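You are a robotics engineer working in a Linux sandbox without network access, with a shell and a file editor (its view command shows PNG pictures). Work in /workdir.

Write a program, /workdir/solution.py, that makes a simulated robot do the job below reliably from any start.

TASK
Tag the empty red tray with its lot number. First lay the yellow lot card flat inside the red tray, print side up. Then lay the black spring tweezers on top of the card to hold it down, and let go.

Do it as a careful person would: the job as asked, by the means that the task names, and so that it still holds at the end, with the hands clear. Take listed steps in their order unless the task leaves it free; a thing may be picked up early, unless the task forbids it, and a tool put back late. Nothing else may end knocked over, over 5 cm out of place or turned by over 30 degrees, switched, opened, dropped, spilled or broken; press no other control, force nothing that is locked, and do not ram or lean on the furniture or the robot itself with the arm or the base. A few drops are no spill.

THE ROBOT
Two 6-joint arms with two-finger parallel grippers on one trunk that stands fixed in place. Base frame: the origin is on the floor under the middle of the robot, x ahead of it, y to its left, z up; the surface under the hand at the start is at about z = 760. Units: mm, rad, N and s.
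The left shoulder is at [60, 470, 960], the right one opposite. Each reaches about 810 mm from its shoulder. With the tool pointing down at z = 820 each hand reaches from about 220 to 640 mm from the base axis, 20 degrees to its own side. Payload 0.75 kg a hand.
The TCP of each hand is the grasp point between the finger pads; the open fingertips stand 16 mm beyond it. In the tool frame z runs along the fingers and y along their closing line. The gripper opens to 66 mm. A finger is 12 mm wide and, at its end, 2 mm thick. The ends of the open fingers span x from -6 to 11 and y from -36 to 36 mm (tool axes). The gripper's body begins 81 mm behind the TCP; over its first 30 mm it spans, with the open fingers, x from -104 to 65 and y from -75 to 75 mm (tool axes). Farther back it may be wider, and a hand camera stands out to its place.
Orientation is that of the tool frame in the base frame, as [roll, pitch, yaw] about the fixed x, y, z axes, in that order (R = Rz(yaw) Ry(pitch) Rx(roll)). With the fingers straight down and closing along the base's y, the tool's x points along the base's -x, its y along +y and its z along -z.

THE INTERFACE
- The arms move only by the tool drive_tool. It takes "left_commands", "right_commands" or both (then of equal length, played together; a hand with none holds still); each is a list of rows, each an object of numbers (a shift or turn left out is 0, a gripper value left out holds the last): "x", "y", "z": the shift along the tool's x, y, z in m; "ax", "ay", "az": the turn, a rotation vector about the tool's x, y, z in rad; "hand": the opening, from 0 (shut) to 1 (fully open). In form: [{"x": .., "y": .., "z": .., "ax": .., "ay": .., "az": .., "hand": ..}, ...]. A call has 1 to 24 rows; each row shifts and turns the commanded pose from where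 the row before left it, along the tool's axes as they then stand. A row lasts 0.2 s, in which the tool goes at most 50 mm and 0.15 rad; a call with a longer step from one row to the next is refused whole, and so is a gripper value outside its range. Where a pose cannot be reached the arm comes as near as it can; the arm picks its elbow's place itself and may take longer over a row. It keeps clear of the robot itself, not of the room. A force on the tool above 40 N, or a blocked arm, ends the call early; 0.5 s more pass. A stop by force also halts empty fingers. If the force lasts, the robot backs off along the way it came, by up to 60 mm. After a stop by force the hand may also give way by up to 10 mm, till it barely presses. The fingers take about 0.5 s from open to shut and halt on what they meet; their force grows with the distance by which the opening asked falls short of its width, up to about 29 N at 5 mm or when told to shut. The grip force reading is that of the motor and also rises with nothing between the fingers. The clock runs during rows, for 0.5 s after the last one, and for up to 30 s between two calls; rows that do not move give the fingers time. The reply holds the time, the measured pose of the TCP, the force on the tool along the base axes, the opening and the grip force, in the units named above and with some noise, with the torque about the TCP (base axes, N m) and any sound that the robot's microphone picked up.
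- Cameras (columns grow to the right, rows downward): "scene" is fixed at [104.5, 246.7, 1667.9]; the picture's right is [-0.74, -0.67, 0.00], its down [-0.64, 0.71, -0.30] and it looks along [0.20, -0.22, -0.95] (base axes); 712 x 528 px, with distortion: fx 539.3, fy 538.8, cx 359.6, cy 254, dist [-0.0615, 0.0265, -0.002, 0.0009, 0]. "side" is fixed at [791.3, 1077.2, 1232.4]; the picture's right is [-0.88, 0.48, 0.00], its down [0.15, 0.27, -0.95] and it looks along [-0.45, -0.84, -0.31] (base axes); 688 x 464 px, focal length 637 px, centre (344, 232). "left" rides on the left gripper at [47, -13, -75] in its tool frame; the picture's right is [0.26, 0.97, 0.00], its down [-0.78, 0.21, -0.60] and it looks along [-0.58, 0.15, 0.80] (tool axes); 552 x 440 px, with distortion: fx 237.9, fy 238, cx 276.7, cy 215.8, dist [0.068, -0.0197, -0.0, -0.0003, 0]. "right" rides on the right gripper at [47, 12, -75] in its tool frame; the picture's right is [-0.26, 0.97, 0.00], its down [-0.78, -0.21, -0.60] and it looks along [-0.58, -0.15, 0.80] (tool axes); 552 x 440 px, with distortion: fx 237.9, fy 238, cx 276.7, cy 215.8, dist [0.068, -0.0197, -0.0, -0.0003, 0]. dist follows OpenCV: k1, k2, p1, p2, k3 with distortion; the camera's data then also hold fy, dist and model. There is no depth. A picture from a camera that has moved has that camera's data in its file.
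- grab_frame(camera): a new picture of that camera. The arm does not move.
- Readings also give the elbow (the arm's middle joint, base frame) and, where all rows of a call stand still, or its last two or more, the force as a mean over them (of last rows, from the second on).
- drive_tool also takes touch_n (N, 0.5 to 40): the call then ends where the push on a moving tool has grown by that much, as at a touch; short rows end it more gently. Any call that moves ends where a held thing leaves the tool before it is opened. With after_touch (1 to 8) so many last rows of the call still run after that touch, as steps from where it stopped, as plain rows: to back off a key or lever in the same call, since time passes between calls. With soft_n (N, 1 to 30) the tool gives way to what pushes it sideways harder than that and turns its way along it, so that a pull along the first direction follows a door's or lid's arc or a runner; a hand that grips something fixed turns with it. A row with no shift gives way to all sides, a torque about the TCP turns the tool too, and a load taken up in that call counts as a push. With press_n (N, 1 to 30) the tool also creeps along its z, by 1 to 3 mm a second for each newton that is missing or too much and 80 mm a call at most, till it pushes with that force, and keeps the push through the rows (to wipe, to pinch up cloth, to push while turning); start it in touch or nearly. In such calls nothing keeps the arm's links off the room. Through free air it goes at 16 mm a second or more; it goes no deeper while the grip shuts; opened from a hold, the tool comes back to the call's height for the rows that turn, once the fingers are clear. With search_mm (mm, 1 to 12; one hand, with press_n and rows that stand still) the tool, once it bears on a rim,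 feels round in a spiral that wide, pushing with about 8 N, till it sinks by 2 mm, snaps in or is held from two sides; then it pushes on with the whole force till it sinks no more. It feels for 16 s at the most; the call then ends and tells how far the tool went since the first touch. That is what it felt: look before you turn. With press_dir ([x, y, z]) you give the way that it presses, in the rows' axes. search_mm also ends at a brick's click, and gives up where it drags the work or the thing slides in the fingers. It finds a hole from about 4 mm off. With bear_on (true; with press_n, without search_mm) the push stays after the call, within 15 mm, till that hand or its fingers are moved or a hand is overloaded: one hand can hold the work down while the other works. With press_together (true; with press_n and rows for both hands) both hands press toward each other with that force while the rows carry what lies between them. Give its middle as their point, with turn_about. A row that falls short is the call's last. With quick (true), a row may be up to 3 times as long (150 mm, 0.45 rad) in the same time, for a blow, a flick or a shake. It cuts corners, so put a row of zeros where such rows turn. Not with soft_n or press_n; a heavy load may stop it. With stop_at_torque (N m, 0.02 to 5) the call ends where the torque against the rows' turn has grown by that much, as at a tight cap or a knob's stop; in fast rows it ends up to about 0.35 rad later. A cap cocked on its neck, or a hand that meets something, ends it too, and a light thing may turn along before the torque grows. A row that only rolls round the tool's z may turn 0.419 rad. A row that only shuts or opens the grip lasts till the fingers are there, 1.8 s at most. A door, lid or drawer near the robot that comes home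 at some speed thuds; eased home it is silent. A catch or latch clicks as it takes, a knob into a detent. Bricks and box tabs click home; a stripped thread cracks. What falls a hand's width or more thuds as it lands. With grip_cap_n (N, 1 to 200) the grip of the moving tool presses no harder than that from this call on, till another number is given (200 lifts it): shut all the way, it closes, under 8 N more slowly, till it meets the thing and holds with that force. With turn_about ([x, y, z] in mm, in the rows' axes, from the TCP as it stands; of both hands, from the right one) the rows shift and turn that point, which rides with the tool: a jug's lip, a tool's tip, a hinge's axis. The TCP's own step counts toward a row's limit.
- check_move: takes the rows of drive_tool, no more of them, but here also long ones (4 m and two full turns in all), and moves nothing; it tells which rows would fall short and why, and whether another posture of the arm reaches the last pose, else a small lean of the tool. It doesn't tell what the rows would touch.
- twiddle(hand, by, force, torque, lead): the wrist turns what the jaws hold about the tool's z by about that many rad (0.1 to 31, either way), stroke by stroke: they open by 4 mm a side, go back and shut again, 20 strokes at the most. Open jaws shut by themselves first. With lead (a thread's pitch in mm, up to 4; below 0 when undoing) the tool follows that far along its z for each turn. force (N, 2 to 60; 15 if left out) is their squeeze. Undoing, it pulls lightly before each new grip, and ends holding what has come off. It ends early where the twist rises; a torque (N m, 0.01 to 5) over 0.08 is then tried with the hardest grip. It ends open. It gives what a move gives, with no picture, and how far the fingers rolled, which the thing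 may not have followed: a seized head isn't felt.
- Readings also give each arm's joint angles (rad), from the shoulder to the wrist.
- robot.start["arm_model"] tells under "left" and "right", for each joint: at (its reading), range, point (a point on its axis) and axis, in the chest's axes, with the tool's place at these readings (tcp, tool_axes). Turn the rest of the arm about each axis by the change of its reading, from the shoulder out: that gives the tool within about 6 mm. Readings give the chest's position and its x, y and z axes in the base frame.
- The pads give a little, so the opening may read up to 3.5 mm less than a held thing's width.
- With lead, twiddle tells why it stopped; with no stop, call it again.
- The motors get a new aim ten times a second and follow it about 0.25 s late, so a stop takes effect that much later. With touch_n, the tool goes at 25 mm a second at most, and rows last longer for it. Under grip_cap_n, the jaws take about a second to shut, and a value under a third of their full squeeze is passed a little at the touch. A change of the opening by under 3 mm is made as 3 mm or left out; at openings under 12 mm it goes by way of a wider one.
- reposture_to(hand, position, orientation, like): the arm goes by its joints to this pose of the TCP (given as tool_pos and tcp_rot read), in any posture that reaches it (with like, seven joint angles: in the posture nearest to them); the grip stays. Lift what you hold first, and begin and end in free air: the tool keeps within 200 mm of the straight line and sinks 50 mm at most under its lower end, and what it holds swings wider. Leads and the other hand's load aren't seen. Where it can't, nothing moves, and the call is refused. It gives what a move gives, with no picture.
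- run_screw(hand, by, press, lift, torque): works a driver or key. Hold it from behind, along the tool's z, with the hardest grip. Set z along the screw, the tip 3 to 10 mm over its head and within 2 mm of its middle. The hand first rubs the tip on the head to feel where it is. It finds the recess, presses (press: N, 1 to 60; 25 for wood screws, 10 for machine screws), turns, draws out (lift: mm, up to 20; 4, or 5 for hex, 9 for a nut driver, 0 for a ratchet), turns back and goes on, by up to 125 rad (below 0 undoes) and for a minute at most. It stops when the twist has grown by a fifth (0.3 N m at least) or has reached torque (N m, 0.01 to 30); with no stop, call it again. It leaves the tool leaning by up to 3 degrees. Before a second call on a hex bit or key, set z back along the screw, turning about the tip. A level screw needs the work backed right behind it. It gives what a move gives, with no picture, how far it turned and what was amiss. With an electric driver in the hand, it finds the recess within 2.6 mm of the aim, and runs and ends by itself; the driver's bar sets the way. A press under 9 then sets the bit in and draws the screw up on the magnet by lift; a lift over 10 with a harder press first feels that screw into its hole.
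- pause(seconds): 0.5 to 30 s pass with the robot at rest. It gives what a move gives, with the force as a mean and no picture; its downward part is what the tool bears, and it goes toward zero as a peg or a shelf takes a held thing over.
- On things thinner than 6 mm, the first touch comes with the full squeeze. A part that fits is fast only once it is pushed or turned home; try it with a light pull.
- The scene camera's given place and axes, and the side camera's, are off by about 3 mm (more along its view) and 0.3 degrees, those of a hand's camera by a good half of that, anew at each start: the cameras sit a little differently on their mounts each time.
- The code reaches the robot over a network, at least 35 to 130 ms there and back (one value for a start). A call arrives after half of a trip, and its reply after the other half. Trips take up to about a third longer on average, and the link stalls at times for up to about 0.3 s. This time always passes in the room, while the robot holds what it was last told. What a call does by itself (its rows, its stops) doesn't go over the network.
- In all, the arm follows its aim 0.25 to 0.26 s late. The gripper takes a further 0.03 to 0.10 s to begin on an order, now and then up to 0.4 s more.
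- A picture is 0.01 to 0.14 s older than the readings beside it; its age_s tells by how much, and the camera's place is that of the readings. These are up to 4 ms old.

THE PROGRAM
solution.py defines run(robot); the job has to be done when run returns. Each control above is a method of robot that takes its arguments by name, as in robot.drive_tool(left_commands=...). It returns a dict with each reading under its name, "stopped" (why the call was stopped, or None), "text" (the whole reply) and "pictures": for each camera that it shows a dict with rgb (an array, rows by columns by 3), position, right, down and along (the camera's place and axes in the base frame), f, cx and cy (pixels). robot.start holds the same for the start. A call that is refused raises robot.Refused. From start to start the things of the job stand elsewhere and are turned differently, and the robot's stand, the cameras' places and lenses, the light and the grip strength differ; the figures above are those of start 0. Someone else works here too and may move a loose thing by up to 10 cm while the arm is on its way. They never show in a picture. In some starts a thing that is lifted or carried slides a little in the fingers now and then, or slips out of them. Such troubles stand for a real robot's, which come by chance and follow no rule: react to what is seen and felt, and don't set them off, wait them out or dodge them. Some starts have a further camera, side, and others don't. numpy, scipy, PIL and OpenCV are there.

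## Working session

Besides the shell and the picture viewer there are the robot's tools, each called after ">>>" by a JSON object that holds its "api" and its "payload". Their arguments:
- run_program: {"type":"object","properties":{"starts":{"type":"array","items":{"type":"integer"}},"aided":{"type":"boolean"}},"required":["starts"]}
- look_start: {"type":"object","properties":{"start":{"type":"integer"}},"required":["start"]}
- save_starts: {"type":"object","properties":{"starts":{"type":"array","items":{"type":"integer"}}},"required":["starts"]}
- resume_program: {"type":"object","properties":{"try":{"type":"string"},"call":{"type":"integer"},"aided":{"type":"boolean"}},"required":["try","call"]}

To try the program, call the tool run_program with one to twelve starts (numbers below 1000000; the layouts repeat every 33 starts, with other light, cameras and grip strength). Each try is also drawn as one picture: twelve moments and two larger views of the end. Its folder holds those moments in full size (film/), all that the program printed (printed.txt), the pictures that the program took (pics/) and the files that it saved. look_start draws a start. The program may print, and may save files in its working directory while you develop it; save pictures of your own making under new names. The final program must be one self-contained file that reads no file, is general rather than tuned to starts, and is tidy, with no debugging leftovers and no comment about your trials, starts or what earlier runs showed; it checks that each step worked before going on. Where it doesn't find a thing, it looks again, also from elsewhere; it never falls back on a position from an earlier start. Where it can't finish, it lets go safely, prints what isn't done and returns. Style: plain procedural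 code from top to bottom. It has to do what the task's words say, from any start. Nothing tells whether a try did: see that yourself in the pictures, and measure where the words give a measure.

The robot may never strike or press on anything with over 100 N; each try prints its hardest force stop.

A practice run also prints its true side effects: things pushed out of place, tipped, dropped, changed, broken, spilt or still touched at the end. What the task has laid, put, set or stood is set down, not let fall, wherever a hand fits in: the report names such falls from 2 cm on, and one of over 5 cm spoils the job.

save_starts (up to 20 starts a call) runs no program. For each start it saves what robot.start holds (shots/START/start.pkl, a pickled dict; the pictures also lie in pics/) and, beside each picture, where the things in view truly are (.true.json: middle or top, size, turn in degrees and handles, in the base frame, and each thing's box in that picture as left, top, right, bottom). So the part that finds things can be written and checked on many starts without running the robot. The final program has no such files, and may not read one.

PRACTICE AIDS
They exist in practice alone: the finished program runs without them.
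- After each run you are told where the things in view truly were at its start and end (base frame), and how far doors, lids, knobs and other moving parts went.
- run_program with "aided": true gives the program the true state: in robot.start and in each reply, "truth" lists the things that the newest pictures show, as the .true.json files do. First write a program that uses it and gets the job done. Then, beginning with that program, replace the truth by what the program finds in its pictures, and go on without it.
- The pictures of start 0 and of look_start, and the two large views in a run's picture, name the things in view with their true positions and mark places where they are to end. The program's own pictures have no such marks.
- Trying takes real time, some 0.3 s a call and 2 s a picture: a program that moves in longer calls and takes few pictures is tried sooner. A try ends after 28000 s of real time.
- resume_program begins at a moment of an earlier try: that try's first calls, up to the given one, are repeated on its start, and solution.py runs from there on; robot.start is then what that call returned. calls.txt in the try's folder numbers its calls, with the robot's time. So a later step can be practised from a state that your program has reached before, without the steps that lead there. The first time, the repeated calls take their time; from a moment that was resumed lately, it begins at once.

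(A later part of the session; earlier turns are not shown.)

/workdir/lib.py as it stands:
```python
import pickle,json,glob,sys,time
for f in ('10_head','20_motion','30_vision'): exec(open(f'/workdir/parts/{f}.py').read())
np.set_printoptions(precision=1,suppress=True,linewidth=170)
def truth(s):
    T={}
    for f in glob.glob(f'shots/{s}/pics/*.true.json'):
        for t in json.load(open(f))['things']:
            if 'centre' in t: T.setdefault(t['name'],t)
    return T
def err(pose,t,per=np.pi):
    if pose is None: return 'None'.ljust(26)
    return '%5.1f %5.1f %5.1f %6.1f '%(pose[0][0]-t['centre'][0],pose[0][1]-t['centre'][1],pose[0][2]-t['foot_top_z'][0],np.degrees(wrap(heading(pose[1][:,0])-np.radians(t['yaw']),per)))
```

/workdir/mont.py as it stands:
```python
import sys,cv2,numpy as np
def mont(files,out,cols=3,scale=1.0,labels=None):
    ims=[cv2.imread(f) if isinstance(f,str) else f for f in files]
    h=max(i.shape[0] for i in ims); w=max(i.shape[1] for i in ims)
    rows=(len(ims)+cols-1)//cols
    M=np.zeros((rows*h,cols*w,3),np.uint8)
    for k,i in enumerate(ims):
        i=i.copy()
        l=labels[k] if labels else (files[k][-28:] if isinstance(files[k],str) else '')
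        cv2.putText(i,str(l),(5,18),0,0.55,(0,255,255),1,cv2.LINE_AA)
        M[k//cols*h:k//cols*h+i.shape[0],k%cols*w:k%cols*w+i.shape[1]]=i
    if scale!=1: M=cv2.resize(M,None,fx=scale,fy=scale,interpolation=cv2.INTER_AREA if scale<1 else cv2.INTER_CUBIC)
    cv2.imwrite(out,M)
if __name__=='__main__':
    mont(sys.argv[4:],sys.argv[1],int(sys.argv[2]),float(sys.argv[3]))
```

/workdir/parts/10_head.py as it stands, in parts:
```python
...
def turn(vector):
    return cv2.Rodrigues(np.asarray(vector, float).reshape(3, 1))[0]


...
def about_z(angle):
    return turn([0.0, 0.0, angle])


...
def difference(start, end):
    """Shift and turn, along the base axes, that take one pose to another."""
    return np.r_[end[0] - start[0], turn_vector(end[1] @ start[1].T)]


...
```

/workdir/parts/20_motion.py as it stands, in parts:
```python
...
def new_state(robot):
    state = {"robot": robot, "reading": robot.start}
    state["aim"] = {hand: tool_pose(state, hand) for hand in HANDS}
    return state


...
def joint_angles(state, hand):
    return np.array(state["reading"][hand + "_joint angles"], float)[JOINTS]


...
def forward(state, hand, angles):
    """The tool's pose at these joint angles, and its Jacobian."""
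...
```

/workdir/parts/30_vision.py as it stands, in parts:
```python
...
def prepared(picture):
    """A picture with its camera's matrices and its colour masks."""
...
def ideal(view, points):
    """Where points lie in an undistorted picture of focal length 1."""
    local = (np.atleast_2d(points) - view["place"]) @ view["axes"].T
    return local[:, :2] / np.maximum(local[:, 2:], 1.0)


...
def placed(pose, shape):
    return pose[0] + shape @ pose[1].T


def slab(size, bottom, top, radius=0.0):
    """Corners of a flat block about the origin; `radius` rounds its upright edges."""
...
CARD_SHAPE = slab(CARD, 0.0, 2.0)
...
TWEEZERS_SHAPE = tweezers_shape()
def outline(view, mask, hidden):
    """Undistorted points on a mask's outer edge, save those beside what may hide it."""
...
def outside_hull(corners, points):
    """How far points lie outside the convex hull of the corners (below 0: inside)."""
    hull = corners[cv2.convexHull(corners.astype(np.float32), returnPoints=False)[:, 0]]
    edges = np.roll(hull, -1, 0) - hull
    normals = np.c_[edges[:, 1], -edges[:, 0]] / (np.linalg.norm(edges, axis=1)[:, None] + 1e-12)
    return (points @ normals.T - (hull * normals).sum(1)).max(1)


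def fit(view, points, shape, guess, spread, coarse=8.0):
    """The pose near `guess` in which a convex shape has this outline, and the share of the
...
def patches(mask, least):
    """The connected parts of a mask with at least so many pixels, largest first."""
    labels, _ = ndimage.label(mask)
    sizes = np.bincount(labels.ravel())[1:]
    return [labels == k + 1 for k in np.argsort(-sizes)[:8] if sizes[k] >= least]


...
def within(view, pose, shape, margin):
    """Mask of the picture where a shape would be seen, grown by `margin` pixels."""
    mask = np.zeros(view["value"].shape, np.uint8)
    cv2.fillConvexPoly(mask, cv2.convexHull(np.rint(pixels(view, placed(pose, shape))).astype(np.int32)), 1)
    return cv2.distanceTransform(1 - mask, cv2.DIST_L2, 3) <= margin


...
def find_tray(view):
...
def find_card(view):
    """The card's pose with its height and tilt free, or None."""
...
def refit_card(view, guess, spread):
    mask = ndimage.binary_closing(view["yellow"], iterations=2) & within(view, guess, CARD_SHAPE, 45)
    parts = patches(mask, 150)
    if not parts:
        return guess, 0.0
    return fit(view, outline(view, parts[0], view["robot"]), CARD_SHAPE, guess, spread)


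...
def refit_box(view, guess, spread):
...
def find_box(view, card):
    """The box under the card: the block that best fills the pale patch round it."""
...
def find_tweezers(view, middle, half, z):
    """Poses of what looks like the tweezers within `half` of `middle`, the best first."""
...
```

View /workdir/v/a.png

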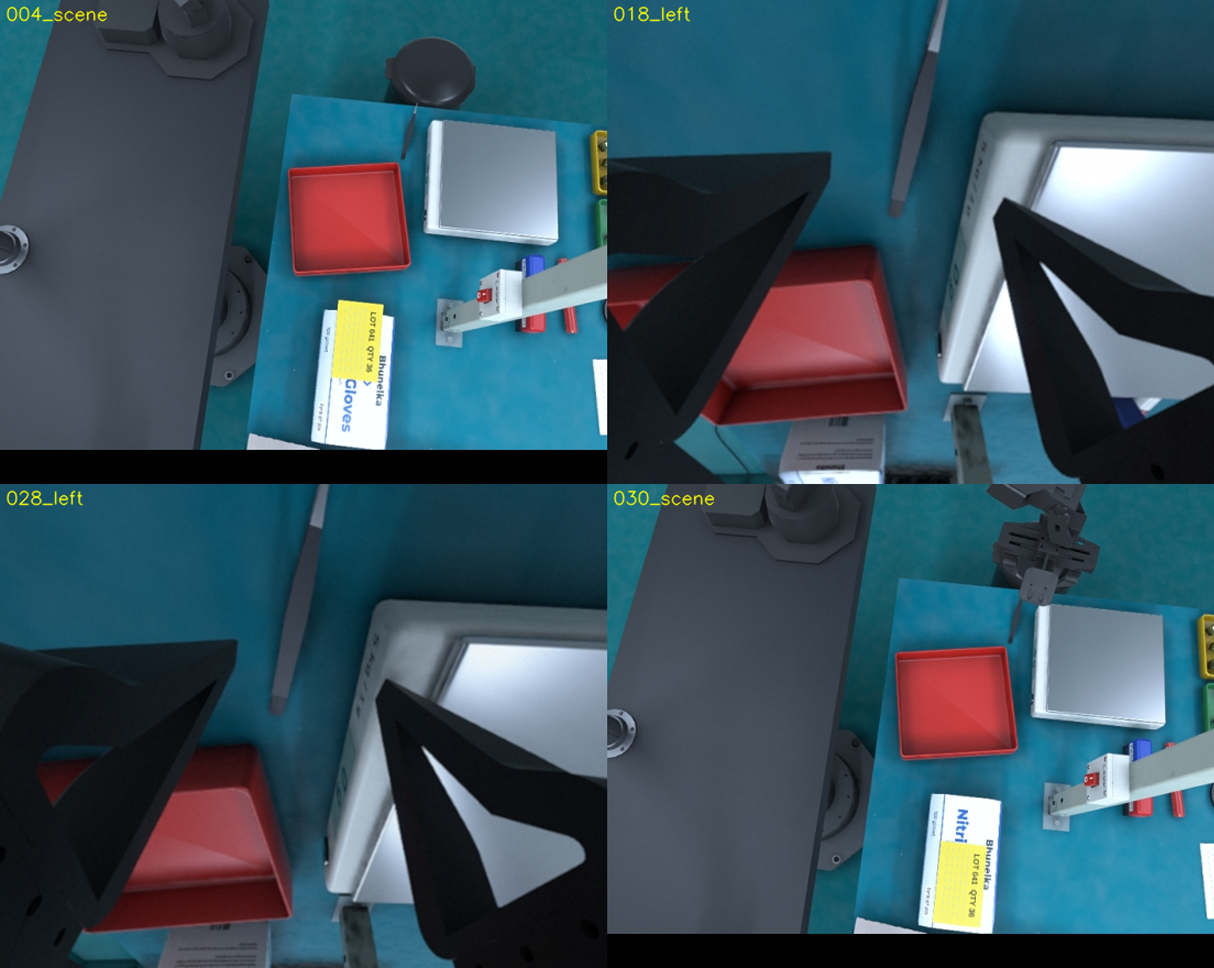

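```bash
cd /workdir; cat > t6.py <<'E'
exec(open('lib.py').read())
import builtins
def print(*a,**k):
    if not str(a[0]).startswith('   '): builtins.print(*a,**k)
for s in (2,4,7,8,12,16,21,28):
    d=pickle.load(open(f'runs/008_start{s}/log.pkl','rb'))
    T={t['name'].split()[-1]:t for t in d['start']['truth'] if 'centre' in t and 'size' in t}
    pics=[(l['args']['camera'],prepared(l['r']['pictures'][l['args']['camera']]),l) for l in d['log'] if l['call']=='grab_frame']
    v=pics[0][1]
    c,pts=find_card(v)
    c=fit(v,pts,CARD_SHAPE,(np.r_[c[0][:2],826.],about_z(-np.pi/2)),[20,20,0,0,0,.2])[0]
    b=find_box(v,c); tr=find_tray(v)
    print(s,'scene card',err(c,T['card']),'box',err(b,T['gloves']),'tray',err(tr,T['tray']))
    for cam,h,l in pics[1:3]:
        tt={t['name'].split()[-1]:t for t in l['r']['truth'] if 'centre' in t and 'size' in t}
        c2,sh=refit_card(h,c,[15,15,15,.06,.06,.1])
        ch=difference(c,c2)
        bg=(c2[0]+turn(ch[3:])@(b[0]-c[0]),turn(ch[3:])@b[1])
        b2,sb=refit_box(h,bg,[8,8,2,.01,.01,.05])
        over=-(c2[1].T@(c2[0]-b2[0]))[0]+63.5-107.5
        print('  hand card',err(c2,tt.get('card',T['card'])),'tilt',np.degrees(ch[3:5]),'sh %.2f'%sh,'box',err(b2,T['gloves']),'%.2f over %.1f'%(sb,over), tt.get('card',{}).get('centre'))
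    t=T['tweezers']
    for cam,h,l in pics[4:6]:
        tw=find_tweezers(h,np.array(t['centre']),(40,40),760.)
        print('  hand tw',[err(x,t,2*np.pi) for x in tw])
E
python3 t6.py
```

```text
2 scene card   0.9  -2.4   0.0    0.2  box   2.1  -4.3   0.0   -0.1  tray   3.6  -3.2   0.0   -0.1 
  hand card   8.6   3.4   5.7    1.9  tilt [-1.5  1.9] sh 0.86 box   3.4   0.4   7.2   -0.5  0.70 over 17.1 [420.0, -133.0, 827.0]
  hand card   8.0   4.1   5.2    1.8  tilt [-1.1  2.3] sh 0.84 box   7.6  -1.7   6.7    2.7  0.64 over 20.6 [420.0, -133.0, 827.0]
  hand tw []
  hand tw []
4 scene card   0.7   6.5   0.0    0.5  box   1.5   6.1   0.0    0.4  tray   2.9   5.0   0.0    0.3 
  hand card   5.7   1.4   2.4    1.1  tilt [-0.5 -1.5] sh 0.87 box  12.5  -4.9   1.6    3.9  0.84 over 21.7 [420.0, -33.0, 827.0]
  hand card   5.6  -1.4   2.0    1.2  tilt [ 0.  -1.5] sh 0.83 box  12.0  -5.4   0.9    3.5  0.78 over 20.1 [420.0, -33.0, 827.0]
  hand tw ['  0.5   6.0   1.8   -0.6 ', ' -0.6   0.5  -1.1 -178.7 ']
  hand tw [' -2.0 -10.6  -2.5  177.6 ']
7 scene card  -1.8  -3.4   0.0   -0.0  box  -1.6  -7.3   0.0    0.0  tray   3.0  -7.6   0.0    0.2 
  hand card -10.5  -1.4  -4.4   -2.0  tilt [ 1.5 -1.8] sh 0.92 box  -6.1  -5.1  -9.6    0.4  0.88 over 21.4 [420.0, -33.0, 827.0]
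  hand card -10.7  -0.9  -3.9   -2.1  tilt [ 1.1 -1.8] sh 0.93 box -11.7  -1.8  -5.4   -0.5  0.57 over 18.3 [420.0, -33.0, 827.0]
  hand tw ['  0.4   1.7  -2.2   -3.3 ']
  hand tw [' -0.1   0.4  -2.0   -3.4 ']
8 scene card  -1.9  -0.5   0.0    0.3  box  -2.0  -3.2   0.0    0.1  tray  -3.0  -2.5   0.0    0.3 
  hand card  -7.6  -3.5  -7.9   -2.3  tilt [ 1.6 -2.4] sh 0.97 box  -3.3  -6.8 -12.1   -0.1  0.93 over 21.0 [420.0, -83.0, 827.0]
  hand card  -7.5  -3.6  -7.5   -2.5  tilt [ 1.5 -2.3] sh 0.92 box  -3.4  -6.5 -11.9   -0.2  0.77 over 20.6 [420.0, -83.0, 827.0]
  hand tw [' 13.8  -2.7   0.8  174.2 ']
  hand tw [' 13.5  -3.5  -3.9  173.8 ']
12 scene card   1.2   5.9   0.0   -0.1  box   1.4   4.5   0.0   -0.4  tray   2.0   7.4   0.0   -0.4 
  hand card   4.6  18.0  -0.6    0.5  tilt [0.3 1.5] sh 1.00 box   3.8 -64.9  -0.9    0.3  0.00 over 17.3 [420.0, -165.0, 827.0]
  hand card   6.7  38.6  -0.9  -10.9  tilt [-8.1  3.5] sh 0.47 box  -9.3 -63.9   8.8  -11.1  0.00 over 17.3 [420.0, -177.0, 827.0]
  hand tw ['  0.8   4.4   0.8    0.5 ']
  hand tw ['  1.0   5.3   2.0    0.8 ']
16 scene card  -0.4  -0.3   0.0   -0.1  box  -0.8  -2.3   0.0   -0.2  tray  -0.8  -0.7   0.0    0.4 
  hand card -16.4  -4.0 -17.3   -2.6  tilt [ 3.2 -2.3] sh 0.99 box -16.7  -0.5 -20.8   -1.0  0.89 over 16.4 [420.0, -133.0, 827.0]
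  hand card -15.9  -8.8 -17.2   -2.7  tilt [ 4.  -2.4] sh 0.91 box -14.6  -1.9 -21.6   -0.3  0.96 over 13.8 [420.0, -133.0, 827.0]
  hand tw [' 15.4   1.7   0.5  174.0 ']
  hand tw [' 19.1  -0.4  -4.6  173.8 ']
21 scene card   2.0   3.7   0.0    0.1  box   2.2  -0.4   0.0   -0.2  tray   1.8   2.8   0.0   -0.3 
  hand card  12.8   1.7   4.3    1.4  tilt [-1.  -1.2] sh 0.89 box  14.4  -2.9   3.2    0.9  0.78 over 19.4 [420.0, -83.0, 827.0]
  hand card  12.2   2.1   3.9    1.4  tilt [-1.2 -1.3] sh 0.83 box  13.1  -3.4   4.7    0.8  0.73 over 20.2 [420.0, -83.0, 827.0]
  hand tw [' -0.9   2.1   1.5    0.4 ', ' 41.0 -38.8   6.2 -175.6 ']
  hand tw ['  0.9   4.4   1.2   -0.9 ']
28 scene card  -4.0   3.1   0.0    0.3  box  -4.2   1.2   0.0   -0.1  tray  -4.0   2.8   0.0   -0.1 
  hand card  12.9   6.7   8.3    3.6  tilt [-0.9 -0.9] sh 0.87 box  16.9   3.1   6.7    2.9  0.83 over 18.8 [420.0, 17.0, 827.0]
  hand card  12.2   6.2   7.9    3.5  tilt [-0.8 -0.8] sh 0.83 box  16.0   2.9   7.1    3.0  0.75 over 18.4 [420.0, 17.0, 827.0]
  hand tw ['  1.9  -3.1  -2.2    2.0 ']
  hand tw ['  0.8  -0.4  -1.0    2.2 ']
```

```bash
cd /workdir; cat > t7.py <<'E'
exec(open('lib.py').read())
import builtins
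from scipy.optimize import least_squares
def print(*a,**k):
    if not str(a[0]).startswith('   '): builtins.print(*a,**k)
class R: pass
def tp(t): return np.r_[t['centre'][:2],t['foot_top_z'][0]],about_z(np.radians(t['yaw']))
for s in (4,7,8,16,21,28):
    d=pickle.load(open(f'runs/008_start{s}/log.pkl','rb'))
    r=R(); r.start=d['start']; S=new_state(r)
    T={t['name'].split()[-1]:t for t in d['start']['truth'] if 'centre' in t and 'size' in t}
    pics=[(l['args']['camera'],prepared(l['r']['pictures'][l['args']['camera']]),l) for l in d['log'] if l['call']=='grab_frame']
    c=tp(T['card']); t=tp(T['tweezers'])
    obs=[]
    for cam,h,l in pics[1:3]:
        c2,sh=refit_card(h,c,[25,25,25,.1,.1,.1]); c2,sh=refit_card(h,c2,[25,25,25,.1,.1,.1])
        m=patches(ndimage.binary_closing(h['yellow'],iterations=2)&within(h,c2,CARD_SHAPE,10),100)[0]
        obs.append((h,l,outline(h,m,h['robot']),CARD_SHAPE,c,c2))
    for cam,h,l in pics[4:6]:
        tw=find_tweezers(h,t[0],(40,40),760.)[0]
        band=within(h,tw,slab(np.array([150.,20]),0,16),1); bl=h['black']>.5
        obs.append((h,l,outline(h,patches(bl&band,60)[0],bl&~band),TWEEZERS_SHAPE,t,tw))
    def cam(h,l,dl):
        S['reading']=l['last']; q=joint_angles(S,'left')
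        a=forward(S,'left',q)[0]; b=forward(S,'left',q+dl[:6])[0]
        Rr=b[1]@a[1].T
        v=dict(h); v['place']=b[0]+Rr@(h['place']-a[0])+b[1]@dl[6:9]; v['axes']=h['axes']@Rr.T
        return v
    def res(dl,use):
        out=[]
        for k in use:
            h,l,pts,sh,p,_=obs[k]
            out.append(outside_hull(ideal(cam(h,l,dl),placed(p,sh)),pts)*238*np.sqrt(100/len(pts)))
        return np.concatenate(out+[dl[:6]/.05,dl[6:9]/1.])
    S['reading']=obs[0][1]['last']; q=joint_angles(S,'left'); a,J=forward(S,'left',q)
    c2=obs[0][5]; Rr=c[1]@c2[1].T; tr=(c[0]+Rr@(a[0]-c2[0]),Rr@a[1]); d0=np.linalg.solve(J,difference(a,tr))
    print(s,'tcp err',difference(a,tr)[:3],np.degrees(difference(a,tr)[3:]),'delta',np.degrees(d0))
    for use in ([0,1],[0,1,2,3]):
        x=least_squares(res,np.r_[d0,0,0,0],args=(use,),loss='soft_l1',x_scale=np.r_[[.01]*6,1,1,1]).x
        print('  ',use,np.degrees(x[:6]),x[6:],'rms px',[round(float(np.median(np.abs(res(x,[k])[:-9]))*np.sqrt(len(obs[k][2])/100)),2) for k in range(4)])
E
python3 t7.py
```

```text
4 tcp err [-3.1 -1.6 -1.4] [ 0.6  1.5 -1.1] delta [ 0.1  0.5 -1.  -2.5  1.2  2.8]
   [0, 1] [-0.4 -0.1  0.6 -0.3  1.2 -0.7] [ 0.1  0.4 -0.2] rms px [0.51, 0.44, 15.54, 17.51]
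   [0, 1, 2, 3] [ 0.8 -6.1  4.9 -0.7  1.   1.2] [-20.3  26.9  19. ] rms px [0.6, 1.03, 2.56, 4.03]
7 tcp err [8.4 2.6 1.6] [-1.5  1.8  2. ] delta [-1.   0.6 -0.5  1.8  0.9  0.6]
   [0, 1] [-1.2  0.4 -0.4  1.3  1.1  1.3] [-0.2 -0.1  1.8] rms px [0.24, 0.24, 2.82, 3.45]
   [0, 1, 2, 3] [-0.8  1.  -0.8  1.5  0.9  1.4] [-1.1 -0.8 -3.7] rms px [0.29, 0.31, 0.54, 0.48]
8 tcp err [5.1 4.7 5. ] [-1.6  2.4  2.3] delta [-1.  -0.4  0.8  2.4  0.8  0.7]
   [0, 1] [-0.9 -0.4  0.7  2.3  0.7  1. ] [ 0.2  0.5 -0.1] rms px [0.2, 0.27, 1.64, 2.58]
   [0, 1, 2, 3] [-0.   1.2 -2.2  0.9  0.5  3.3] [ 0.1  3.3 -7.3] rms px [0.71, 0.58, 1.78, 1.54]
16 tcp err [13.4  7.2 11. ] [-3.2  2.3  2.7] delta [-1.9 -0.5  0.6  4.9  1.4 -1.5]
   [0, 1] [-1.6 -0.4  0.6  5.1  1.1 -1.6] [-0.   0.5 -1.2] rms px [0.2, 0.23, 0.97, 1.01]
   [0, 1, 2, 3] [ 0.5 -2.5  1.8  2.6 -1.1  2. ] [-16.3   6.2   3. ] rms px [0.82, 0.81, 1.93, 2.78]
21 tcp err [-9.9 -2.  -2.3] [ 1.   1.2 -1.4] delta [ 0.7 -0.1  0.1 -2.3  0.7  2.3]
   [0, 1] [ 0.6 -0.7  0.8 -2.   0.3  1.7] [-0.1 -0.2  0.3] rms px [0.35, 0.41, 7.61, 7.44]
   [0, 1, 2, 3] [ 1.5 -0.4  0.4 -1.9 -0.5  1.9] [-3.2  0.6  0.1] rms px [0.57, 0.31, 1.85, 1.72]
28 tcp err [-6.8 -6.4 -6.8] [ 0.9  0.9 -3.6] delta [ 0.6  1.7 -2.2 -3.9  1.9  2.1]
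   [0, 1] [ 0.6  1.2 -1.  -2.3  1.3 -0.2] [-0.2 -0.1  0.9] rms px [0.71, 0.61, 2.78, 4.26]
   [0, 1, 2, 3] [ 0.7  1.6 -1.2 -2.6  1.4  0.7] [-0.6 -2.  -4.8] rms px [0.54, 0.47, 0.68, 0.67]
```

```bash
cd /workdir; ls runs/008_start{4,8,16,2}/pics/*left.png | tr '\n' ' '; python3 - <<'E'
import glob
from mont import mont
fs=[sorted(glob.glob(f'runs/008_start{s}/pics/*left.png'))[k] for s in (4,8,16) for k in (1,3)]
mont(fs,'v/a.png',2,1.0)
E
```

```text
runs/008_start16/pics/000_left.png runs/008_start16/pics/008_left.png runs/008_start16/pics/015_left.png runs/008_start16/pics/022_left.png runs/008_start16/pics/024_left.png runs/008_start2/pics/000_left.png runs/008_start2/pics/008_left.png runs/008_start2/pics/011_left.png runs/008_start2/pics/022_left.png runs/008_start2/pics/024_left.png runs/008_start4/pics/000_left.png runs/008_start4/pics/010_left.png runs/008_start4/pics/015_left.png runs/008_start4/pics/021_left.png runs/008_start4/pics/023_left.png runs/008_start8/pics/000_left.png runs/008_start8/pics/010_left.png runs/008_start8/pics/016_left.png runs/008_start8/pics/022_left.png runs/008_start8/pics/024_left.png 
```

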